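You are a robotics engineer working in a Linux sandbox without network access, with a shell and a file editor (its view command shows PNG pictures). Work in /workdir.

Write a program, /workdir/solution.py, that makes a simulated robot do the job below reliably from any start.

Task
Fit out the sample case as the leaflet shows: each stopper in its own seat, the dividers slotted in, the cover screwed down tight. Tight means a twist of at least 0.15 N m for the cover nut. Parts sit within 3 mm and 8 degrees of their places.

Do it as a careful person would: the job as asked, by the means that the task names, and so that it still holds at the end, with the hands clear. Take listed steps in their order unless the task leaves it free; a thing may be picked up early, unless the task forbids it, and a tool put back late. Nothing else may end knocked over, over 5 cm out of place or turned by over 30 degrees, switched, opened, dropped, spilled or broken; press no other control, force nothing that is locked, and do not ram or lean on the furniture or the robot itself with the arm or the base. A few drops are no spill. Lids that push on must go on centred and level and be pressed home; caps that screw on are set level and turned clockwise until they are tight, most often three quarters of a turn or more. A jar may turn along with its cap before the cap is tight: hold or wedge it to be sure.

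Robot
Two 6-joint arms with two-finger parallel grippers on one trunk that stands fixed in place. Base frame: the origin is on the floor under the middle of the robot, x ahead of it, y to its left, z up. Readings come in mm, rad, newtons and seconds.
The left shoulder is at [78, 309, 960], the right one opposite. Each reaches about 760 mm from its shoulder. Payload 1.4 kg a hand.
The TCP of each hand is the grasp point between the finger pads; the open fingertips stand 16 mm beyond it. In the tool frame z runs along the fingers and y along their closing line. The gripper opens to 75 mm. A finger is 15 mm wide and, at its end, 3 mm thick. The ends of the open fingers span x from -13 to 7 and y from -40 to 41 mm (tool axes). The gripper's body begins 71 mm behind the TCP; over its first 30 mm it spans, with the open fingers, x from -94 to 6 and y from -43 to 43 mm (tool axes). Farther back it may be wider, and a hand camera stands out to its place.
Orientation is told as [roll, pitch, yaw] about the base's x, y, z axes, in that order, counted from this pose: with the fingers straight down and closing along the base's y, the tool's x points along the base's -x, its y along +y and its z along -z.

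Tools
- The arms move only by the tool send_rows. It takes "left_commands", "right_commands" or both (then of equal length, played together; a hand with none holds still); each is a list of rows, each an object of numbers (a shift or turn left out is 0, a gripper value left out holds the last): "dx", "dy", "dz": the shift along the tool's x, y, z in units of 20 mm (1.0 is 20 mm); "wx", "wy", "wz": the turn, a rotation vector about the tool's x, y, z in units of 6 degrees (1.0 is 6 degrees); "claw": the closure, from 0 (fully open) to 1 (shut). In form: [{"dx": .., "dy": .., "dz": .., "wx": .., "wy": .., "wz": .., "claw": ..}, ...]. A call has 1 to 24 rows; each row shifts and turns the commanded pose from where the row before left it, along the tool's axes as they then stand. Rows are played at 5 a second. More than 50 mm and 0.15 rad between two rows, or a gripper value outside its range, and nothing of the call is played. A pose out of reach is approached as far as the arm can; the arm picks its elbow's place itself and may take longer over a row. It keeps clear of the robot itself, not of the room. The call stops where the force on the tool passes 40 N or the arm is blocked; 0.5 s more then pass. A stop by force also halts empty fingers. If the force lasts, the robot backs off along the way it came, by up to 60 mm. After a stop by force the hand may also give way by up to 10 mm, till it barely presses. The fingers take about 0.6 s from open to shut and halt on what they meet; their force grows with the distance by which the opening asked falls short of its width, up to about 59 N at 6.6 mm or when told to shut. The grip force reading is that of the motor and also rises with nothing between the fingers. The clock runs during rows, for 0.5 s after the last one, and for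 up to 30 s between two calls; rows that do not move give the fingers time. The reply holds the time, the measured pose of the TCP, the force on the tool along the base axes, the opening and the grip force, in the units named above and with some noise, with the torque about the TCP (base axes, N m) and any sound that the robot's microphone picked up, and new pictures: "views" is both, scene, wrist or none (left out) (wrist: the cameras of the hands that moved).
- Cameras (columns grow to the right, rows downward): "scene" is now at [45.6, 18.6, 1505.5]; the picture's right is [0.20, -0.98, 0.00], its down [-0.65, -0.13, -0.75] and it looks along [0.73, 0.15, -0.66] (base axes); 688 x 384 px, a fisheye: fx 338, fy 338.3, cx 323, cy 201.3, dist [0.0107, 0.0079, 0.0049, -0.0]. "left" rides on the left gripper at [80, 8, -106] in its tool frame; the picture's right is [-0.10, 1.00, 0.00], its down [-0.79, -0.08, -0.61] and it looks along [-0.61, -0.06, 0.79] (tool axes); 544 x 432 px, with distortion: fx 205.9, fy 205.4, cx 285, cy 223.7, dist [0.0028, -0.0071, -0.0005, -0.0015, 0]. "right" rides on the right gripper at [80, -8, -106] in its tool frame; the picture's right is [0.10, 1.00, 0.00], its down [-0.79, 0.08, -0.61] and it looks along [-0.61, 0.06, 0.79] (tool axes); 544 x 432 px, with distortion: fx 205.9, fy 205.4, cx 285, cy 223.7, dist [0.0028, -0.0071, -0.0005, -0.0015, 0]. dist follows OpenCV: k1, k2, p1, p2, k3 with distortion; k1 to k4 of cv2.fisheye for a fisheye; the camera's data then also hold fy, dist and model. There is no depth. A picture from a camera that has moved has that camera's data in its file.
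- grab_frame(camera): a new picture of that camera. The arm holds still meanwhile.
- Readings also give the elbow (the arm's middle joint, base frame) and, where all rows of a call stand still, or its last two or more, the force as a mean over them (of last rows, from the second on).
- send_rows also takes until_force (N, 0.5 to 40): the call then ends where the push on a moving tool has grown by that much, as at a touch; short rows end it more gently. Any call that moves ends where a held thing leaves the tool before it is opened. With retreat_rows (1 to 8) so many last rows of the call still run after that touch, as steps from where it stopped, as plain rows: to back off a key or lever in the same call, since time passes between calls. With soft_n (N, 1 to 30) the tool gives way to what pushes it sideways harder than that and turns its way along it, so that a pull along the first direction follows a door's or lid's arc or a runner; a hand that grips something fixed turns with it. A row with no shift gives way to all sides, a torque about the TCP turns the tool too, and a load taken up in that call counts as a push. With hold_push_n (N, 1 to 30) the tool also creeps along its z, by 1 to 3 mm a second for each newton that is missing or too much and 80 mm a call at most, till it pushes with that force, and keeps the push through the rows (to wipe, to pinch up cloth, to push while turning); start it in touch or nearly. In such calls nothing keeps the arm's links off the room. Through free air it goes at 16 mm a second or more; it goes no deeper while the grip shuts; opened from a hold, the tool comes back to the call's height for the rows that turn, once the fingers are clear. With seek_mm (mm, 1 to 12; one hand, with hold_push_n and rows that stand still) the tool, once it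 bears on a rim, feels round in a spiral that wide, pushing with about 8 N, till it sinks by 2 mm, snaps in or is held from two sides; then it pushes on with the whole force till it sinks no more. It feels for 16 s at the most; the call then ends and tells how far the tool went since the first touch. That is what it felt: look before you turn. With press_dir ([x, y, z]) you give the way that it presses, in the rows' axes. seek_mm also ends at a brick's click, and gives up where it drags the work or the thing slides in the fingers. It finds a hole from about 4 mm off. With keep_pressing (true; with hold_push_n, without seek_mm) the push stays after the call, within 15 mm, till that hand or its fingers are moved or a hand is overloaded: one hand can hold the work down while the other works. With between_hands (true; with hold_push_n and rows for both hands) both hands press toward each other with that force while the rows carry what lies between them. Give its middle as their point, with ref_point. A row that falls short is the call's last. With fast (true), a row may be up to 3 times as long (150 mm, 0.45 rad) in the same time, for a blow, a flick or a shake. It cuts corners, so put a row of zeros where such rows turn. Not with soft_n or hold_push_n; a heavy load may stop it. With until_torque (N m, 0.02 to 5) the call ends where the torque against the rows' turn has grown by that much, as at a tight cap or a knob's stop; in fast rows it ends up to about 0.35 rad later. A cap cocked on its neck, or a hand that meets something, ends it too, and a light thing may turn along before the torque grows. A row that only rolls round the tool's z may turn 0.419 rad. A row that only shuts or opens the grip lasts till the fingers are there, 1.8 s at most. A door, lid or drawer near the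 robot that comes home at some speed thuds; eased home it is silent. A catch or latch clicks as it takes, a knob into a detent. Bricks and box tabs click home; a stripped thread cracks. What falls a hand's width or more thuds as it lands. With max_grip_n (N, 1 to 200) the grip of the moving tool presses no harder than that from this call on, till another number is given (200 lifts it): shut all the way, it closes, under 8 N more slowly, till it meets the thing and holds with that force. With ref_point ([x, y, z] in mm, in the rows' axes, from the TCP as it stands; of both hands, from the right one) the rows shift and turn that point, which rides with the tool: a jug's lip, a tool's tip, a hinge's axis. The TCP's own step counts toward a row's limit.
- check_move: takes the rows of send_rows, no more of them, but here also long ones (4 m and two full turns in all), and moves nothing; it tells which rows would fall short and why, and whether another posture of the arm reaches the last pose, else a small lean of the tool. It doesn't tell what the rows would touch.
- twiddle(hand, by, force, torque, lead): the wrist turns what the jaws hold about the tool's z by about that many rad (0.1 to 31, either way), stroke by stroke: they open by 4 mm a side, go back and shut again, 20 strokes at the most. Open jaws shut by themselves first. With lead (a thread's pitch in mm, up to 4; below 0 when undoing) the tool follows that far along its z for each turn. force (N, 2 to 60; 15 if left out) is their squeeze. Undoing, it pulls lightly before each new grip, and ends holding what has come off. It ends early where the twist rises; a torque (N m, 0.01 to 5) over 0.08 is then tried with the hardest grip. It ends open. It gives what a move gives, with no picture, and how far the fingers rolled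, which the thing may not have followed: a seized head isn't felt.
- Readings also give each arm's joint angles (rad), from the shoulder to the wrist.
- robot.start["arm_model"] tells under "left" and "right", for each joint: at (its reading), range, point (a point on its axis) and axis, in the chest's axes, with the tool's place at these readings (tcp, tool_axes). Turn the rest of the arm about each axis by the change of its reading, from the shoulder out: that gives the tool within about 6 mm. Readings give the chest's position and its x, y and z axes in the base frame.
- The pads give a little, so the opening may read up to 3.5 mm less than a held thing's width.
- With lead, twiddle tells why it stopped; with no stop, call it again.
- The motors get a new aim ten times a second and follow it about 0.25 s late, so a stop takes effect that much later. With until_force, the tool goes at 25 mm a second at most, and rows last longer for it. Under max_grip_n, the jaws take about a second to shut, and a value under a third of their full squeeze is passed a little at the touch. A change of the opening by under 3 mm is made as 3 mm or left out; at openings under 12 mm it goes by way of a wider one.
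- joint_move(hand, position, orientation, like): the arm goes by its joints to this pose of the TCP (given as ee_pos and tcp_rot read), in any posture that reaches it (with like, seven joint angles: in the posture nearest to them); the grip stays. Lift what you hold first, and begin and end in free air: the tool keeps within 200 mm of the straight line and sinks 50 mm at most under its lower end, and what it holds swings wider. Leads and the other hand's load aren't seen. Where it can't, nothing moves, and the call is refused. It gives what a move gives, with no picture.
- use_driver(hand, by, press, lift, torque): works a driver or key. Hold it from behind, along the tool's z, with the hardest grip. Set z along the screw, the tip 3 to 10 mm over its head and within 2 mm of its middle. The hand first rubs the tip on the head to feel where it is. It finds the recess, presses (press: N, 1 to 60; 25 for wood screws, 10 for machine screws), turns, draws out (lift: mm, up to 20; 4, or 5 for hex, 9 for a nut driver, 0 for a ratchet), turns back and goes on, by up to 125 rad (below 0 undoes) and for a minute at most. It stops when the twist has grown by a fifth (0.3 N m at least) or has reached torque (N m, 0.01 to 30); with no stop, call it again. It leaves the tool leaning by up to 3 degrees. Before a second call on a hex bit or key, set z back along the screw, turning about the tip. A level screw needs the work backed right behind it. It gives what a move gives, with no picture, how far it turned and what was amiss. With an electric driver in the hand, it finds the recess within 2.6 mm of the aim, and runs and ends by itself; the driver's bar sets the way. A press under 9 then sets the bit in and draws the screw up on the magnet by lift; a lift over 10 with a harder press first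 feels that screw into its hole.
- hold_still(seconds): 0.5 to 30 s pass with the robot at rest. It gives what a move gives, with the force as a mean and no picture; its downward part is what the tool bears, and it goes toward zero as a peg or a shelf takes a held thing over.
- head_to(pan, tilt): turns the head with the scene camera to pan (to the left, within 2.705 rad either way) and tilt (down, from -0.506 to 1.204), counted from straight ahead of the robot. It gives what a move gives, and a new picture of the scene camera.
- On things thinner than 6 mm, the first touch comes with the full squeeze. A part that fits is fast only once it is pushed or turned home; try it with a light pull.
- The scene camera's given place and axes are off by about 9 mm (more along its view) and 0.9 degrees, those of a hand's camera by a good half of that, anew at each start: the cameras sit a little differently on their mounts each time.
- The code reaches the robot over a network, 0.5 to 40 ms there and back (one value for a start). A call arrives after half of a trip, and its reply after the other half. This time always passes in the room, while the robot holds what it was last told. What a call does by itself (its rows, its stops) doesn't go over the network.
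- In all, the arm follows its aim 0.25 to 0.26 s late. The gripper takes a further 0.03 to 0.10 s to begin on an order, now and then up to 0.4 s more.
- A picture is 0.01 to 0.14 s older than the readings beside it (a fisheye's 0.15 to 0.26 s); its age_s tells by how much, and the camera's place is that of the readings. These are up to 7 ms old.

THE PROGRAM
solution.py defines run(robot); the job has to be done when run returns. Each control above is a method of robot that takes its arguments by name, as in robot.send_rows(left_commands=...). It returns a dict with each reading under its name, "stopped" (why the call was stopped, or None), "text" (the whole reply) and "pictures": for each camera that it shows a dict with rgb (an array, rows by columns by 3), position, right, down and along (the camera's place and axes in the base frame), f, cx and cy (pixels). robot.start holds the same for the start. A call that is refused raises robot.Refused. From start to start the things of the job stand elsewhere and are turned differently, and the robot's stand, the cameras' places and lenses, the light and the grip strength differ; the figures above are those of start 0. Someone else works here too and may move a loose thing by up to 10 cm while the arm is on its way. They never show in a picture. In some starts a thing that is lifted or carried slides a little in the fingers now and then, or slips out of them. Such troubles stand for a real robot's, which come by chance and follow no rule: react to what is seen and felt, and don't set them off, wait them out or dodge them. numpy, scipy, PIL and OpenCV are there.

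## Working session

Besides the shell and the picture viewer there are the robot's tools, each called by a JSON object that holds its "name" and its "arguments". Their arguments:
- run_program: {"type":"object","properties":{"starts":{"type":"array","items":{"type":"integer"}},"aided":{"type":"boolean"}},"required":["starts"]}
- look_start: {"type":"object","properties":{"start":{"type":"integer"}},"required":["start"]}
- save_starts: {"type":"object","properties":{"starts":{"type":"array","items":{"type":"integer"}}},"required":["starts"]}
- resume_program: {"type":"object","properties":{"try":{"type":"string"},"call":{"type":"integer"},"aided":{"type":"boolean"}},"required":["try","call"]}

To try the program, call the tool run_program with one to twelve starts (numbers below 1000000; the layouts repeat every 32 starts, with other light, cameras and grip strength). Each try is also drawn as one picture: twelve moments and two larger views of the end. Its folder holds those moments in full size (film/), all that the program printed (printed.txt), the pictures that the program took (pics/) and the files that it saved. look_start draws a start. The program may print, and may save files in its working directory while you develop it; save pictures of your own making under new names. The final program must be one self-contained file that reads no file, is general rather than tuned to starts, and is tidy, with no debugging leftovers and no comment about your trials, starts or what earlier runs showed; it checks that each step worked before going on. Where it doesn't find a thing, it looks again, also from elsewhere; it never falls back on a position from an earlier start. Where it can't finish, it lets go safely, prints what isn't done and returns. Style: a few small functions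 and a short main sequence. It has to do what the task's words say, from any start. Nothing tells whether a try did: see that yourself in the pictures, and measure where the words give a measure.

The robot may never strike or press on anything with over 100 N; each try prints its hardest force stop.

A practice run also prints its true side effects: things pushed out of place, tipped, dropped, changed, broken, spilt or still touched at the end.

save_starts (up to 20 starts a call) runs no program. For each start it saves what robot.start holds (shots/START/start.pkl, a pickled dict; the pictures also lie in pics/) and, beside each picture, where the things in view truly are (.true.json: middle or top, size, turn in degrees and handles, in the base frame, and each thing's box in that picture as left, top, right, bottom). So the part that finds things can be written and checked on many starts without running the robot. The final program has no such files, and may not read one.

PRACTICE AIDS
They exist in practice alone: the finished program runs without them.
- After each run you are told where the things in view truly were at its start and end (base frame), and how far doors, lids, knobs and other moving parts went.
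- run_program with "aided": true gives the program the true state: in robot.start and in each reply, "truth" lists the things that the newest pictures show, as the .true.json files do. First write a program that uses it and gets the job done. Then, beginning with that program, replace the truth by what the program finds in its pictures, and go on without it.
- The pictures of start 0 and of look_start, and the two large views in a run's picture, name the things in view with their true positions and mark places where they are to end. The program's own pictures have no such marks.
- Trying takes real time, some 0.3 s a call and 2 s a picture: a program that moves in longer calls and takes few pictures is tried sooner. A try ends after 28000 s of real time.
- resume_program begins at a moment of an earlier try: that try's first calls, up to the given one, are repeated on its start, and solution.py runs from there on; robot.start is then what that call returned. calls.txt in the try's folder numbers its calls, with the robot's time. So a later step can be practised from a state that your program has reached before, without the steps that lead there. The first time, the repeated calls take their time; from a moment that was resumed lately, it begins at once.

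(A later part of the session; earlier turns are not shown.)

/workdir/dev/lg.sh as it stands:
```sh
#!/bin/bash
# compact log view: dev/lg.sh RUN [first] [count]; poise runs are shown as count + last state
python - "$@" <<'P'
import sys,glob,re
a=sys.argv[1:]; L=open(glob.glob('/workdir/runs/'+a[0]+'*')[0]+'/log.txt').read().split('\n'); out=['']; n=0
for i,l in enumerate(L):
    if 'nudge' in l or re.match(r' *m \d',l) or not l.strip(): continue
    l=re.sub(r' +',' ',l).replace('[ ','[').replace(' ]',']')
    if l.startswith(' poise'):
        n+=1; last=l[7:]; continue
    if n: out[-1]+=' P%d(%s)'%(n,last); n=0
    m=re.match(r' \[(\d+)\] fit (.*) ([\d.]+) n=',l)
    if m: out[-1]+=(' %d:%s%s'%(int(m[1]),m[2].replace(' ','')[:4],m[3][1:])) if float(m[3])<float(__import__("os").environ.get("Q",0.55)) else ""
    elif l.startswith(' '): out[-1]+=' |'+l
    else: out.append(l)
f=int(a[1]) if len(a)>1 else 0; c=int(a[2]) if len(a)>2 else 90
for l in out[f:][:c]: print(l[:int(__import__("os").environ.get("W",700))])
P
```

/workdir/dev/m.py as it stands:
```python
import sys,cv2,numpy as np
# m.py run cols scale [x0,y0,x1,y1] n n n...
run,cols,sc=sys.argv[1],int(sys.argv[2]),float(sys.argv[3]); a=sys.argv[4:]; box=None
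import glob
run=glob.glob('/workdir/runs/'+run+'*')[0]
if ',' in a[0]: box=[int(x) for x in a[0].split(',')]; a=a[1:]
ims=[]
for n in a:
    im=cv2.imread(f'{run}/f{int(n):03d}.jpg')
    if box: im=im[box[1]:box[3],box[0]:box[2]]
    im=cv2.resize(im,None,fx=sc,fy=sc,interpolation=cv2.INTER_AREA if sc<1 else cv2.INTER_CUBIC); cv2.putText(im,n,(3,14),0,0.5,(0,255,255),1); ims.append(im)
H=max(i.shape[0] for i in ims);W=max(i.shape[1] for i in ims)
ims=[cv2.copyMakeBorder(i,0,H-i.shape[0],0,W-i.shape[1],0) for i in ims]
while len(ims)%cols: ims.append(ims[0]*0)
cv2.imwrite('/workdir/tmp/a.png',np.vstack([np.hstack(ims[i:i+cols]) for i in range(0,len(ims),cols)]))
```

```bash
cd /workdir; for s in 1 9 10 12; do grep -h "^RES" runs/041_start$s/log.txt | awk '{printf "%s%s%s:%s ", $2, substr($3,1,1), substr($4,1,1), $10}'; echo; done; for s in 1 10 12; do Q=.5 W=900 dev/lg.sh 041_start$s 0 400 | grep -B1 -A1 "^TROUBLE" | grep -v "^--" | cut -c1-330; grep "^case" runs/041_start$s/log.txt; done
```

```text
0pr:1 1wr:3 2jr:0 3mr:0 0tr:2 1pl:0 2wl:1 3jl:2 0mr:2 1tr:1 2pl:0 3wl:1 0jl:3 1mr:6 2tr:2 3pl:3 0wl:3 1jl:0 2mr:2 3tr:1 
0pr:0 1wr:2 2jr:0 3mr:0 1pl:1 2wl:1 3jl:0 0mr:3 2pl:1 3wl:1 0jl:0 1mr:1 2tr:107 3pl:0 0wl:1 1jl:0 2mr:2 3tr:4 
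0pr:2 1wr:2 2jr:0 3mr:0 0tr:2 1pl:0 2wl:2 3jl:2 0mr:0 1tr:2 2pl:1 3wl:0 0jl:3 1mr:1 2tr:1 3pl:1 0wl:1 1jl:2 2mr:1 3tr:2 
0pr:1 1wr:2 2jr:0 3mr:0 0tr:1 1pl:1 2wl:1 3jl:0 0mr:0 1tr:0 2pl:0 3wl:1 0jl:0 1mr:0 2tr:1 3pl:0 0wl:1 1jl:0 2mr:2 3tr:1 
jar bung right 20.96 [0.21 0. -0.98] 351.30 P2(0.66 0.29 h -1.1) | gripped 38.30 [0.32 0.05 1.24] P5(0.22 0.71 h 6.5) P3(0.09 0.60 h 7.0) | drawn 0.29 [-0.58] toe 180.00 | level [-5.92 -0.31 2.84] | level [-5.14 -1.01 2.26] | level [-5.37 -1.43 2.88] P4(0.42 0.49 h 6.0) | drawn -1.25 [-0.69] toe 180.00 | level [-6.04 1.06 6.19] 
TROUBLE the jar bung doesn't go into its ring 426.30 | [135] trouble scene | [136] trouble left 36.20 | [137] trouble right 38.20
SAVED tr137 call 302 t 426.30 | spot case [0.35 0.2 0.19] | again case [429.44 -1.7 740.] -1.48 | hints [0.54 538.57 -210.95] [0.13 558.99 -222.88] [0.05 465.44 -340.15] [-0.03 762.52 -210.4] | gain 0.66 [534.66 -207.27 768.] -0.07 140:jarb.42 141:jarb.42 | gain 0.11 [555.08 -219.2 748.] 1.00 142:jarb.08 | again jar bung [533.52
plastic-top stopper left 22.31 [0.01 -0.07 -1.] 428.30 P16(5.82 1.82 h 21.0) P16(5.84 1.63 h 21.2) P16(6.19 1.65 h 21.0) | gripped 0.50 [-4.29 5.2 -17.38]
TROUBLE the fingers didn't get the plastic-top stopper 666.50 | [204] trouble scene | [205] trouble left 0.50 | [206] trouble right 27.60
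SAVED tr206 call 499 t 666.50 | spot case [0.33 0.14 0.14] | again case [428.95 -2.52 740.] -2.21 | hints [0.08 345.39 404.15] [0.06 326.42 -390.46] [-0.01 351.1 -419.76] [-0.06 348.25 -409.85] | gain 0.02 [279.51 454.92 754.25] -0.11 208:plas.14 209:plas.10 | gain 0.02 [432.18 406.88 754.25] -0.11 | gain 0.03 [374.52 367.76 754
wood-top stopper left 23.52 [0.07 0. -1.] 753.80 P14(0.82 1.36 h -1.0) P14(0.62 1.41 h 0.7) 238:wood.29 239:wood.41
TROUBLE the wood-top stopper isn't where it was 791.50 | [240] trouble scene | [241] trouble left 32.80 | [242] trouble right 74.60
SAVED tr242 call 599 t 791.50 | spot case [0.33 0.15 0.14] | again case [428.88 -1.38 740.] -1.99 | hints [0.31 466.84 61.9] [-0.17 700.78 -285.88] [-0.18 329.4 448.03] [-0.21 340.25 515.38] | gain 0.37 [463.89 58.95 748.] 1.00 | again wood-top stopper [464.86 60.14 747.91] 0.00
jar bung left 20.72 [0.14 0. -0.99] 852.80 P6(0.56 0.95 h 0.4) 265:jarb.14 266:jarb.33
TROUBLE the jar bung isn't where it was 865.80 | [267] trouble scene | [268] trouble left 51.60 | [269] trouble right 74.60
SAVED tr269 call 663 t 865.80 | spot case [0.31 0.14 0.14] | again case [428.75 -1.07 740.] -1.95 | hints [0.36 462.69 -4.45] [-0.03 468.19 -238.34] [-0.06 465.44 -340.15] [-0.11 762.52 -210.4] | gain 0.45 [458.34 29.5 768.] -0.07 271:jarb.38 272:jarb.42 | gain 0.11 [484.7 28.57 748.] 1.00 273:jarb.24 274:jarb.34 | gain 0.53 [46
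straighten right 12 [0.31 0.02 -0.95] 25.40 [93.88 0. 0.] P16(8.15 1.67 h 8.7) 280:jarb.18 281:jarb.21
TROUBLE the jar bung isn't where it was 926.90 | [282] trouble scene | [283] trouble left 74.60 | [284] trouble right 35.90
SAVED tr284 call 708 t 926.90 | spot case [0.31 0.14 0.13] | again case [428.9 -1.01 740.] -1.92 | hints [0.36 455.59 -11.93] [0.14 484.7 0.] [-0.03 468.19 -238.34] [-0.06 465.44 -340.15] | gain 0.45 [469.26 -7.9 768.] -0.07 286:jarb.30 287:jarb.44 | gain 0.12 [483.11 12.83 748.] 1.00 288:jarb.14 | again jar bung [466.27 1.01 74
plastic-top stopper left 22.39 [0.01 -0.07 -1.] 1003.90 P16(3.06 0.61 h 17.6) P16(2.98 2.03 h 17.3) P16(3.27 0.85 h 17.9) | gripped 0.00 [-4.75 2.09 -17.15]
TROUBLE the fingers didn't get the plastic-top stopper 1193.50 | [350] trouble scene | [351] trouble left 0.00 | [352] trouble right 27.60
SAVED tr352 call 916 t 1193.50 | spot case [0.32 0.14 0.13] | again case [429.21 -0.47 740.] -3.68 | hints [0.09 345.39 404.15] [0.06 326.42 -390.46] [-0.01 351.1 -419.76] [-0.06 348.25 -409.85] | gain 0.01 [282.36 452.07 754.25] -0.11 | gain -0.06 [351.41 458.86 754.25] -0.11 | gain 0.02 [370.74 352.29 754.25] -0.11 | gain 0.02
case [437.74  -2.7  740.  ] -0.62 [4.2, 2.2, -0.8]
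jar bung right 20.96 [0.21 0. -0.98] 351.30 P2(0.66 0.29 h -1.1) | gripped 38.30 [0.32 0.05 1.24] P5(0.22 0.71 h 6.5) P3(0.09 0.60 h 7.0) | drawn 0.29 [-0.58] toe 180.00 | level [-5.92 -0.31 2.84] | level [-5.14 -1.01 2.26] | level [-5.37 -1.43 2.88] P4(0.42 0.49 h 6.0) | drawn -1.25 [-0.69] toe 180.00 | level [-6.04 1.06 6.19] 
TROUBLE the jar bung doesn't go into its ring 426.30 | [135] trouble scene | [136] trouble left 36.20 | [137] trouble right 38.20
SAVED tr137 call 302 t 426.30 | spot case [0.35 0.2 0.19] | again case [429.44 -1.7 740.] -1.48 | hints [0.54 538.57 -210.95] [0.13 558.99 -222.88] [0.05 465.44 -340.15] [-0.03 762.52 -210.4] | gain 0.66 [534.66 -207.27 768.] -0.07 140:jarb.42 141:jarb.42 | gain 0.11 [555.08 -219.2 748.] 1.00 142:jarb.08 | again jar bung [533.52
plastic-top stopper left 22.31 [0.01 -0.07 -1.] 428.30 P16(5.82 1.82 h 21.0) P16(5.84 1.63 h 21.2) P16(6.19 1.65 h 21.0) | gripped 0.50 [-4.29 5.2 -17.38]
TROUBLE the fingers didn't get the plastic-top stopper 666.50 | [204] trouble scene | [205] trouble left 0.50 | [206] trouble right 27.60
SAVED tr206 call 499 t 666.50 | spot case [0.33 0.14 0.14] | again case [428.95 -2.52 740.] -2.21 | hints [0.08 345.39 404.15] [0.06 326.42 -390.46] [-0.01 351.1 -419.76] [-0.06 348.25 -409.85] | gain 0.02 [279.51 454.92 754.25] -0.11 208:plas.14 209:plas.10 | gain 0.02 [432.18 406.88 754.25] -0.11 | gain 0.03 [374.52 367.76 754
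wood-top stopper left 23.52 [0.07 0. -1.] 753.80 P14(0.82 1.36 h -1.0) P14(0.62 1.41 h 0.7) 238:wood.29 239:wood.41
TROUBLE the wood-top stopper isn't where it was 791.50 | [240] trouble scene | [241] trouble left 32.80 | [242] trouble right 74.60
SAVED tr242 call 599 t 791.50 | spot case [0.33 0.15 0.14] | again case [428.88 -1.38 740.] -1.99 | hints [0.31 466.84 61.9] [-0.17 700.78 -285.88] [-0.18 329.4 448.03] [-0.21 340.25 515.38] | gain 0.37 [463.89 58.95 748.] 1.00 | again wood-top stopper [464.86 60.14 747.91] 0.00
jar bung left 20.72 [0.14 0. -0.99] 852.80 P6(0.56 0.95 h 0.4) 265:jarb.14 266:jarb.33
TROUBLE the jar bung isn't where it was 865.80 | [267] trouble scene | [268] trouble left 51.60 | [269] trouble right 74.60
SAVED tr269 call 663 t 865.80 | spot case [0.31 0.14 0.14] | again case [428.75 -1.07 740.] -1.95 | hints [0.36 462.69 -4.45] [-0.03 468.19 -238.34] [-0.06 465.44 -340.15] [-0.11 762.52 -210.4] | gain 0.45 [458.34 29.5 768.] -0.07 271:jarb.38 272:jarb.42 | gain 0.11 [484.7 28.57 748.] 1.00 273:jarb.24 274:jarb.34 | gain 0.53 [46
straighten right 12 [0.31 0.02 -0.95] 25.40 [93.88 0. 0.] P16(8.15 1.67 h 8.7) 280:jarb.18 281:jarb.21
TROUBLE the jar bung isn't where it was 926.90 | [282] trouble scene | [283] trouble left 74.60 | [284] trouble right 35.90
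SAVED tr284 call 708 t 926.90 | spot case [0.31 0.14 0.13] | again case [428.9 -1.01 740.] -1.92 | hints [0.36 455.59 -11.93] [0.14 484.7 0.] [-0.03 468.19 -238.34] [-0.06 465.44 -340.15] | gain 0.45 [469.26 -7.9 768.] -0.07 286:jarb.30 287:jarb.44 | gain 0.12 [483.11 12.83 748.] 1.00 288:jarb.14 | again jar bung [466.27 1.01 74
plastic-top stopper left 22.39 [0.01 -0.07 -1.] 1003.90 P16(3.06 0.61 h 17.6) P16(2.98 2.03 h 17.3) P16(3.27 0.85 h 17.9) | gripped 0.00 [-4.75 2.09 -17.15]
TROUBLE the fingers didn't get the plastic-top stopper 1193.50 | [350] trouble scene | [351] trouble left 0.00 | [352] trouble right 27.60
SAVED tr352 call 916 t 1193.50 | spot case [0.32 0.14 0.13] | again case [429.21 -0.47 740.] -3.68 | hints [0.09 345.39 404.15] [0.06 326.42 -390.46] [-0.01 351.1 -419.76] [-0.06 348.25 -409.85] | gain 0.01 [282.36 452.07 754.25] -0.11 | gain -0.06 [351.41 458.86 754.25] -0.11 | gain 0.02 [370.74 352.29 754.25] -0.11 | gain 0.02
case [442.81   0.78 740.  ] -1.02 [2.5, 2.0, -0.7]
case [440.44   0.85 740.  ] -1.33 [4.9, 1.1, 2.2]
case [433.81   0.35 740.  ] -1.50 [2.9, 0.4, 1.8]
plastic-top stopper left 22.72 [0.01 -0.07 -1.] 591.30 P3(0.62 0.60 h -1.1) | gripped 18.90 [-0.11 -0.32 1.8] P4(0.10 1.16 h 4.7) | drawn 1.41 [0.79] toe -70.00 | level [-0.6 -1.63 -0.29] | HEARD 712.20 stopped in row 3 (left hand): the held thing left the tool; the commanded pose is now the measured one
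TROUBLE the left arm was stopped: stopped in row 3 (left hand): the held thing left the tool; the commanded pose is now the measured one 713.00 | [220] trouble scene | [221] trouble left 26.90 | [222] trouble right 27.50
SAVED tr222 call 532 t 713.00 | spot case [0.32 0.13 0.11] | again case [429.39 7.37 740.] 1.86 | hints [0.23 461.67 131.14] [0.02 323.57 322.03] [0.02 323.57 401.86] [-0.06 329.27 -399.24] | gain 0.30 [458.82 128.29 748.] 1.00 | again plastic-top stopper [460.22 128.64 747.88] 0.00
case [443.31  11.16 740.  ] -0.80 [3.5, 1.4, 0.1]
case [430.09  10.18 740.  ] -1.08 [3.4, 1.7, -0.7]
```

```bash
cd /workdir && sed -i "s#glob.glob('/workdir/runs/'+a\[0\]+'\*')\[0\]#sorted(glob.glob('/workdir/runs/'+a[0]+'*'))[0]#" dev/lg.sh && sed -i "s#glob.glob('/workdir/runs/'+run+'\*')\[0\]#sorted(glob.glob('/workdir/runs/'+run+'*'))[0]#" dev/m.py && sed -i "s#if 'nudge' in l or#if 'nudge' in l or 'SAVED' in l or 'spot case' in l or 'trouble left' in l or 'trouble right' in l or#" dev/lg.sh; Q=.6 W=1500 dev/lg.sh 041_start9 0 400 | awk '/^TROUBLE/{f=1} f' | grep -v "^STEP\|^RES" | head -30 | cut -c1-620
```

```text
TROUBLE the right arm was stopped: stopped in row 1 (right hand): the held thing left the tool; the commanded pose is now the measured one 521.50 | [168] trouble scene | again case [440.68 8.76 740.] -1.56 | hints [0.42 485.49 -141.86] [0.19 456.35 -233.14] [0.1 462.17 -324.41] [0.01 747.77 -338.98] | gain 0.24 [490.3 -131.23 759.] -0.04 | again tapered flask cork [490.12 -134.2 758.79] -143.97
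straighten right 16.29 [0.39 -0.54 -0.74] 20.15 [11.46 0.03 -0.] 174:tape.32 175:tape.41
TROUBLE the tapered flask cork isn't where it was 543.90 | [176] trouble scene | again case [443.14 9.07 740.] -0.99 | hints [0.47 474.85 -106.8] [0.2 456.35 -233.14] [0.12 462.17 -324.41] [0.01 747.77 -338.98] | gain 0.26 [472.95 -105.78 759.] -0.04 | again tapered flask cork [471.97 -105.89 758.92] 39.98
straighten right 8.28 [0.16 -0.19 -0.97] 20.15 [92.56 0. 0.] 181:tape.57 P16(6.75 3.73 h 25.5) 184:tape.31
TROUBLE the tapered flask cork is being moved 588.10 | [186] trouble scene | again case [448.88 5.35 740.] 0.88 | hints [0.49 483.59 -109.72] [0.19 456.35 -233.14] [0.11 462.17 -324.41] [0. 747.77 -372.08] | gain 0.26 [500.06 -134.05 759.] -0.04 | again tapered flask cork [498.6 -133.64 758.67] -143.53
straighten right 16.24 [0.14 -0.19 -0.97] 20.15 [20.63 0.02 -0.] 192:tape.51 193:tape.55 194:tape.51 P3(0.75 0.99 h -0.2) 196:tape.53 P5(0.86 0.66 h -1.2) 198:tape.53 199:tape.52
TROUBLE the tapered flask cork isn't where it was 623.80 | [200] trouble scene | again case [449.27 5.25 740.] 1.09 | hints [0.5 499.89 -137.95] [0.2 456.35 -233.14] [0.12 462.17 -324.41] [0.03 747.77 -338.98] | gain 0.21 [496.81 -136.02 759.] -0.04 | again tapered flask cork [496.68 -137.17 758.94] -161.08
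straighten right 13.71 [0.12 -0.35 -0.93] 20.15 [20.63 0.02 -0.] 206:tape.46 207:tape.51
TROUBLE the tapered flask cork isn't where it was 650.10 | [208] trouble scene
plastic-top stopper left 22.72 [0.01 -0.07 -1.] 626.00 P5(0.63 1.25 h -1.1) P5(0.72 0.80 h -0.1) | gripped 18.90 [-0.1 0.64 -0.45] P4(0.39 0.52 h 5.9) P9(0.24 0.90 h 5.3) P5(0.56 0.91 h 4.4) P5(0.11 0.86 h 4.5) | drawn -1.74 [0.56] toe -100.00 | level [-2.67 2.2 -0.21]
wood-top stopper left 23.04 [0.14 0. -0.99] 731.00 P4(0.34 1.07 h 0.7) | gripped 18.90 [-0.79 -0.07 -0.74] P8(0.60 0.25 h 6.9) | drawn -2.64 [0.38] toe 60.00 | level [-0.76 0.08 0.55]
jar bung left 20.14 [0.28 0. -0.96] 772.80 P5(0.56 0.35 h -0.5) P6(0.31 0.46 h 1.1) | gripped 37.80 [-2.44 -0.76 -4.03] 259:jarb.34 262:jarb.49 P4(0.54 0.94 h 7.1) P3(0.69 0.84 h 6.3) P3(0.67 0.31 h 6.8) | drawn -1.16 [0.78] toe 60.00 | level [0.89 0.48 0.77]
metal-top stopper right 23.04 [0.14 0. -0.99] 659.00 P14(0.65 1.72 h 0.6) P2(0.85 0.71 h 0.4) | gripped 19.10 [1.37 -0.26 -1.] P4(0.52 0.64 h 3.8) | drawn -1.35 [-0.15] toe -60.00 | level [-0.99 -0.97 -0.48]
straighten right 12.78 [0.08 -0.37 -0.93] 20.15 [20.63 0.1 -0.] P2(0.98 1.18 h 0.4) | gripped 29.20 [1.11 0.82 0.07]
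TROUBLE the fingers didn't get the tapered flask cork 899.50 | [297] trouble scene | again case [450.45 5.18 740.] 0.16 | hints [0.5 496.98 -140.86] [0.2 456.35 -233.14] [0.11 462.17 -324.41] [0.02 747.77 -338.98] | gain 0.21 [482.57 -107.83 759.] -0.04 | again tapered flask cork [482.16 -108.11 758.98] 20.81
straighten right 9.28 [-0.01 0.03 -1.] 20.15 [92.56 0. 0.] P16(4.69 2.17 h 27.7) P16(4.26 1.20 h 28.1) P16(4.24 1.86 h 28.0) | gripped 0.00 [-0.52 -10.28 -15.21]
TROUBLE the fingers didn't get the tapered flask cork 985.40 | [307] trouble scene | again case [449.64 5.02 740.] -0.08 | hints [0.46 494.06 -140.86] [0.18 456.35 -233.14] [0.12 462.17 -324.41] [-0. 747.77 -372.08] | gain 0.20 [488.07 -136.02 759.] -0.04 | gain 0.13 [532.12 -159.33 751.] -0.04 313:tape.00 314:tape.00 | gain 0.30 [482.57 -110.74 759.] -0.04 315:tape.39 | again tapered flask cork [483.17 -108.03 763.59] 10.17
straighten right 12 [0.04 -0.24 -0.97] 20.15 [92.56 0. 0.] P4(0.83 0.52 h -0.2) | gripped 20.20 [0.55 0.37 0.26] | hints [0.61 546.69 -407.05] [0.19 456.35 -233.14] [0.17 462.17 -324.41] [0.09 747.77 -372.08] | gain 0.58 [555.43 -370.1 759.] -0.04 | again tapered flask cork [553.68 -371.51 759.09] 1.59
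straighten right 12 [0.17 0. -0.98] 33.10 [92.56 0. 0.] P3(0.50 0.85 h 0.6) | gripped 32.50 [1.12 0.15 -0.58] 325:tape.10 326:tape.10 | hints [0.6 546.69 -395.4] [0.18 456.35 -233.14] [0.17 462.17 -324.41] [0.09 747.77 -372.08] | gain 0.55 [552.51 -358.45 759.] -0.04 | again tapered flask cork [552.39 -361.32 759.15] 1.55
straighten right 12.37 [-0.01 0.44 -0.9] 20.15 [20.63 -0.02 -0.] P2(0.69 0.24 h 0.1) | gripped 20.20 [1.2 -2.14 -0.1] | hints [0.58 566.85 -398.78] [0.18 456.35 -233.14] [0.17 462.17 -324.41] [0.09 747.77 -372.08] | gain 0.37 [558.1 -381.29 748.] 1.00 | again tapered flask cork [556.58 -383.79 747.9] -0.00
tapered flask cork right 22.70 [0.01 0.07 -1.] 1125.00 P16(0.96 0.55 h 5.7) 335:tape.12 336:tape.22
TROUBLE the tapered flask cork isn't where it was 1152.10 | [337] trouble scene | again case [449.58 4.74 740.] -0.15 | hints [0.52 558.1 -398.78] [0.2 550.79 -393.46] [0.08 709.88 -328.37] [0.08 747.77 -338.98] | gain 0.50 [546.45 -387.12 748.] 1.00 341:tape.36 342:tape.43 | gain 0.23 [497.07 -463.87 751.] -0.04 343:tape.19 344:tape.17 | gain 0.50 [548.91 -388.34 748.] 1.00 | gain 0.29 [499.53 -468. 751.] -0.04 347:tape.22 348:tape.19 | gain 0.49 [547.87 -387.63 748.] 1.00 350:tape.52 | gain 0.26 [507.07 -465.38 751.] -0.04 351:tape.36 352:tape.56 | gain 0.08 [716.9 -275.96 751.] -0.04 353:tape.06 354:tape.38 | 
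TROUBLE the tapered flask cork isn't to be seen 1183.40 | [361] trouble scene | again case [449.63 4.78 740.] -0.15 | hints [0.52 558.1 -398.78] [0.19 550.79 -393.46] [0.08 709.88 -328.37] [0.08 747.77 -372.08] | gain 0.49 [549.36 -387.12 748.] 1.00 365:tape.31 366:tape.46 | gain 0.26 [505.65 -464.87 751.] -0.04 367:tape.54 368:tape.51 | gain 0.48 [548.91 -388.34 748.] 1.00 369:tape.51 370:tape.47 | gain 0.32 [499.53 -468. 751.] -0.04 371:tape.13 372:tape.30 | gain 0.46 [550.79 -387.63 748.] 1.00 | again tapered flask cork [553.24 -387.28 748.28] 0.01
tapered flask cork right 22.72 [0.01 0.07 -1.] 1205.40 374:tape.21 375:tape.27
TROUBLE the tapered flask cork isn't where it was 1212.60 | [376] trouble scene
plastic-top stopper left 22.72 [0.01 -0.07 -1.] 1185.80 P5(0.41 0.94 h -1.2) P10(0.15 0.74 h 0.2) | gripped 18.90 [0.18 0.02 -0.06] P7(0.37 1.02 h 6.1) | drawn -0.23 [-0.14] toe -100.00 | level [-0.37 -0.62 0.57]
wood-top stopper left 23.52 [0.07 0. -1.] 1277.00 P5(0.75 0.60 h -0.6) | gripped 18.90 [-0.56 -0.07 1.03] P6(0.42 0.61 h 6.3) | drawn -1.25 [-0.46] toe 100.00 | level [0.89 -0.2 -0.91]
jar bung left 20.18 [0.28 0. -0.96] 1323.90 P3(0.98 1.03 h -0.8) P5(0.46 1.06 h 0.7) | gripped 37.60 [-1.95 -0.01 -1.27] P3(0.33 0.60 h 8.1) P6(0.69 0.99 h 7.4) | drawn -2.38 [0.43] toe 60.00 | level [-0.25 1.07 0.48]
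metal-top stopper right 23.04 [0.14 0. -0.99] 1220.60 P3(0.49 0.96 h -1.2) P3(0.79 0.89 h -0.5) | gripped 18.90 [-0.07 -0.35 0.55] P16(1.72 0.68 h 4.5) P3(0.49 1.04 h 5.0) | drawn -1.23 [-0.63] toe -60.00 | level [7.4 -4.9 4.8] | level [5.65 -4.01 4.42] | level [1.77 -1.52 -0.06]
tapered flask cork right 23.04 [0.14 0. -0.99] 1455.50 451:tape.40 P7(0.40 1.36 h -0.6) | gripped 18.10 [1.59 0.36 -1.08] 455:tape.19 P4(0.14 1.15 h 5.5) | drawn -0.92 [2.37] toe 0.00 | level [1.72 0.56 -0.63]
```

```bash
cd /workdir && Q=.6 W=1500 dev/lg.sh 041_start9 0 400 | grep -B1 -m1 "^TROUBLE" | head -1| cut -c1-600;  Q=.6 W=1500 dev/lg.sh 041_start1 0 14 | cut -c1-420
```

```text
tapered flask cork right 22.92 [0.14 0. -0.99] 498.30 P6(0.60 1.16 h -0.1) | gripped 19.50 [-0.53 0.39 1.35] | HEARD 520.70 stopped in row 1 (right hand): the held thing left the tool; the commanded pose is now the measured one

STEP survey 1.50 call 2 real 1 1:case.54 2:case.57 3:case.47 4:case.55 5:case.25 6:case.56 8:case.54 12:case.51 15:case.38 | adjust [0.44 0.97 0.34 0.68 0.77 0.85] 0.71 [573.59 -15.39 740.] -7.14
left eyes 8 [0.29 0.12 0.36 0.07 0.07 0.04] 21:case.57 24:case.56 26:case.40 27:case.42 | adjust [0.79 1.01 0.3 0.76 0.56 0.73] 0.73 [581.93 -1.07 740.] -5.94
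right eyes 8 [0.1 0.13 0.17 0.07 0.03 0.04] 30:case.54 31:case.57 32:case.41 33:case.56 34:case.45 35:case.54 | spot tray [0.55 0.18 0.18] | spot short rack [0.34 0.14 0.11] | spot long rack [0.48 0.36 0.36] | spot cover [0.31 -0. -0.02] | spot cover nut [0.44 0.37 0.32] | spot cover nut [0.44 0.32 0.25] 47:cove.48 | spot cover nut [0.32 0.25 0.14] 51:cove.48 54:cove.00 55:cove.00 | spot cover nut [0.32 0.14 0.04] 57
STEP park_nut cover nut 116.50 call 65 real 115 | bare 50.36 [478. 456. 740.] P7(0.44 1.88 h 0.7) | gripped 24.60 [-3.15 0.44 -5.07] 65:cove.58
STEP park_nut cover nut 149.60 call 88 real 142 | bare 51.95 [422. 496. 740.] P3(0.17 0.89 h 0.7) | gripped 24.60 [-2.41 0.12 -1.43]
STEP park_nut cover nut 178.40 call 109 real 166 | bare 51.18 [426. -544. 740.] P4(0.79 0.48 h -1.2) | gripped 24.40 [0.12 0.52 0.79]
STEP park_nut cover nut 207.50 call 131 real 192 | bare 31.96 [414. -488. 740.] 75:cove.01 76:cove.01
TROUBLE the cover nut isn't where it was 217.70 | [077] trouble scene | again case [581.95 -1.02 740.] -5.83 | hints [0.19 428.96 113.68] [-0.06 418.43 -551.55] [-0.08 511.06 10.53] [-0.26 471.06 458.92] | gain 0.11 [428.96 111.57 740.] 1.00 | again cover nut [429.43 111.44 740.07] 0.00 | bare 31.96 [414. -488. 740.] P7(0.49 0.96 h -0.6) P2(0.16 0.50 h -0.0) | gripped 24.60 [-0.14 0.14 0.] | HEARD 261.10 stopped in r
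TROUBLE the right arm was stopped: stopped in row 6 (right hand): the held thing left the tool; the commanded pose is now the measured one 261.80 | [087] trouble scene | again case [581.97 -1.05 740.] -5.88 | hints [0.26 473.16 145.25] [-0.04 511.06 10.53] [-0.15 418.43 -551.55] [-0.19 471.06 458.92] | gain 0.08 [473.16 145.25 740.] 1.00 | again cover nut [474.34 144.5 739.34] 0.01 | bare 31.96 [414. -488. 740.] P16(
STEP draw_case 361.30 call 259 real 306
edge 376.00 -226.20 202.76
case [437.74 -2.7 740.] -0.62 [4.2, 2.2, -0.8]
STEP put_stopper plastic-top stopper 382.00 call 270 real 321
```

```bash
cd /workdir && python dev/m.py 041_start9 4 0.62 230,300,870,864 170 173 174 181 184 192 199 206 335 341 349 374; sed -n '/tapered flask cork right 22.92/,/TROUBLE/p' runs/041_start9/log.txt | grep -v "nudge\|poise\| m 0" | head -20; grep -n "" runs/041_start9/calls.txt | sed -n '395,425p' | cut -c1-150 | grep -B6 "52[01]\."
```

```text
tapered flask cork right 22.92 [ 0.14  0.   -0.99] 498.30
  [158] fit tray 0.93 n=351
  [159] fit tapered fl 0.93 n=39
  [160] fit tray 0.97 n=377
  [161] fit tapered fl 0.74 n=45
  [162] fit tapered fl 0.74 n=45
  [163] fit tray 0.92 n=443
  [164] fit tapered fl 0.67 n=44
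  [165] fit tapered fl 0.67 n=44
 gripped 19.50 [-0.53  0.39  1.35]
  [166] fit tapered fl 0.89 n=34
  [167] fit case 0.88 n=368
  HEARD 520.70 stopped in row 1 (right hand): the held thing left the tool; the commanded pose is now the measured one
TROUBLE the right arm was stopped: stopped in row 1 (right hand): the held thing left the tool; the commanded pose is now the measured one 521.50
```

View /workdir/tmp/a.png

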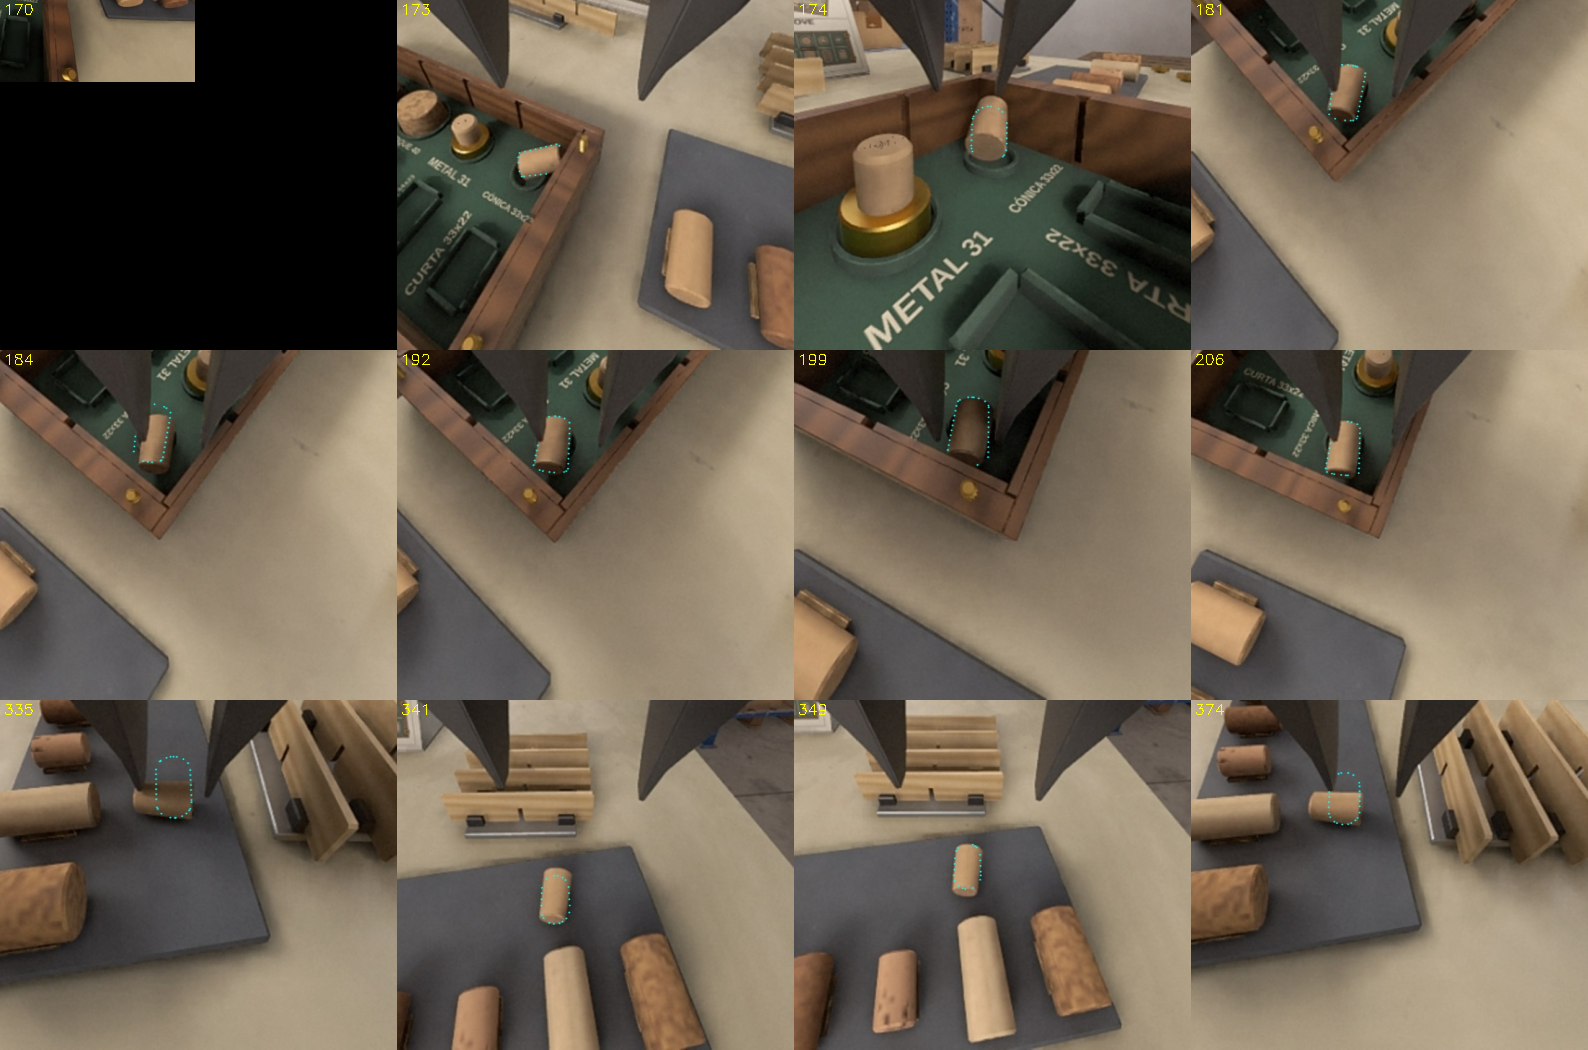

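```bash
cd /workdir && python dev/m.py 041_start10 3 0.7 200,250,900,864 140 143 238 264 265 280; cp tmp/a.png tmp/b.png; python dev/m.py 041_start1 3 0.7 200,250,900,864 63 64 65
```

```text
(no output)
```

View /workdir/tmp/b.png

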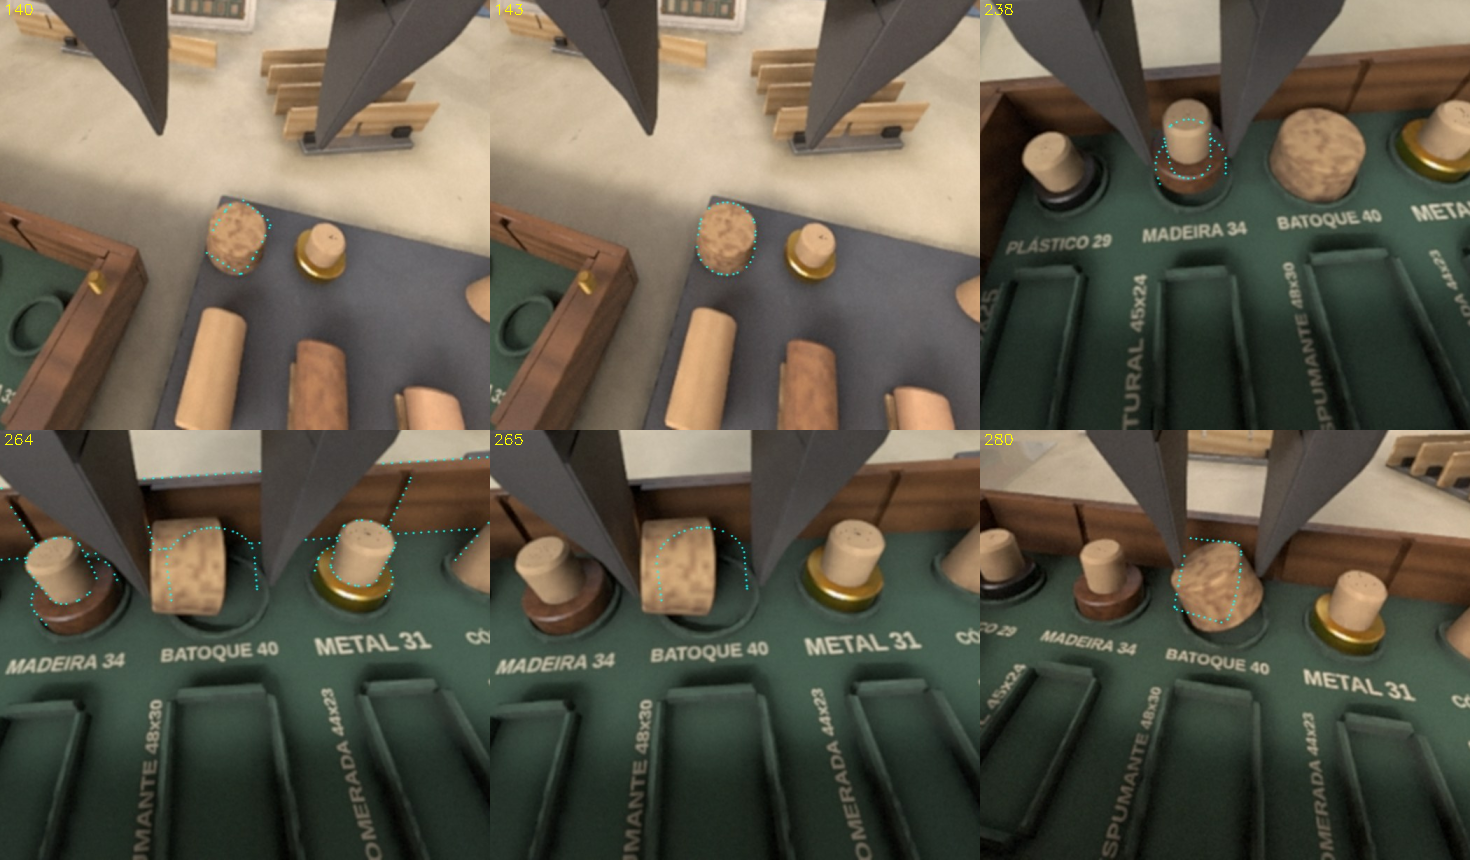

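View /workdir/tmp/a.png

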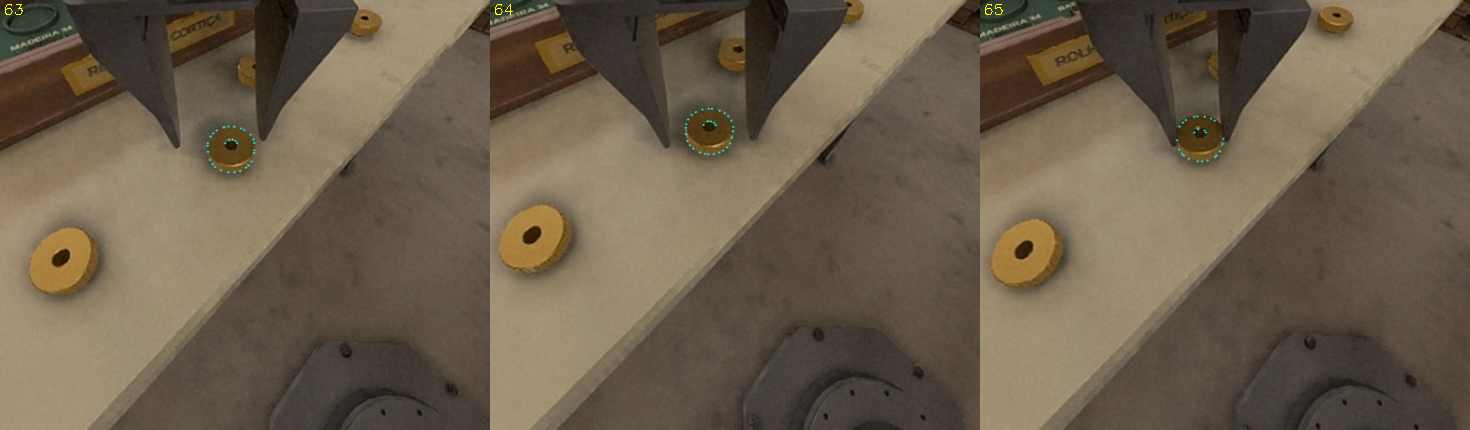

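```bash
cd /workdir && sed -n '/\[063\]/,/\[065\]/p' runs/041_start1/log.txt | cut -c1-140; sed -n '/\[262\]/,/\[264\]/p' runs/041_start10/log.txt | cut -c1-140 | head -12; cat runs/04[01]_start*/log.txt | grep gripped | tr -d '[]' | awk '{d=sqrt($3*$3+$4*$4+$5*$5); if ($2>2) {n++; if (d>3) {k++; print}}} END {print n,k}'
```

```text
  [063] fit cover nut 0.86 n=37
   poise 6.30 0.23 h 7.7
    nudge [  0.    18.79   0.    10.84 -31.14  -0.  ] [ -2.96  20.95  -4.15  19.83 -28.81   1.1 ]
   poise 1.62 1.87 h 0.3
    nudge [ 0.    0.    0.   -5.6  -2.35 -0.  ] [-1.56 -0.25 -1.84 -7.99 -1.51 -0.57]
   poise 1.13 1.68 h 0.4
    nudge [ 0.    0.    0.    3.89 -0.   -0.  ] [-0.39 -0.35  1.72 10.67  0.4  -0.38]
   poise 2.28 2.01 h 0.7
    nudge [ 0.    0.    0.   -8.17 -0.   -0.  ] [  0.13   1.68  -4.15 -16.51   0.94   0.1 ]
   poise 3.27 1.52 h -0.0
    nudge [ 0.    0.    0.   11.71 -2.18 -0.  ] [-0.8  -0.06  1.27 14.67 -2.81 -0.77]
   poise 1.14 1.98 h 0.5
    nudge [ 0.  0.  0. -4. -0. -0.] [ 0.53 -1.5   1.14 -3.64  0.21  0.52]
   poise 0.44 1.88 h 0.7
      m 0.88 w 0.91
  [064] fit cover nut 0.89 n=37
 gripped 24.60 [-3.15  0.44 -5.07]
      m 0.55 w 0.61
  [065] fit cover nut 0.58 n=31
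  [262] fit case 0.86 n=414
      m 0.79 w 0.79
  [263] fit jar bung 0.79 n=36
   poise 4.80 0.45 h 19.4
    nudge [ 0.   39.21  0.    0.   27.08  0.  ] [  0.52  13.35 -18.38  27.2   29.4   -0.7 ]
   poise 3.50 1.97 h 17.2
    nudge [  0.    35.23   0.   -12.86  -2.32   0.  ] [ -3.16  41.63 -11.79  -6.67  -2.82  -3.89]
   poise 1.53 1.52 h -0.2
    nudge [ 0.   -0.    0.    2.67 -6.49  6.03] [-1.4  -2.04  2.83 -0.08  0.37  7.63]
   poise 1.90 1.48 h 0.1
    nudge [  0.     0.     0.     0.   -10.93  -0.  ] [ -0.03   1.99  -4.39   2.75 -17.24  -1.43]
   poise 1.19 0.71 h 0.4
 gripped 24.70 -3.55  0.04 -3.22
 gripped 24.60 -3.15  0.44 -5.07
 gripped 37.80 -2.44 -0.76 -4.03
175 3
```

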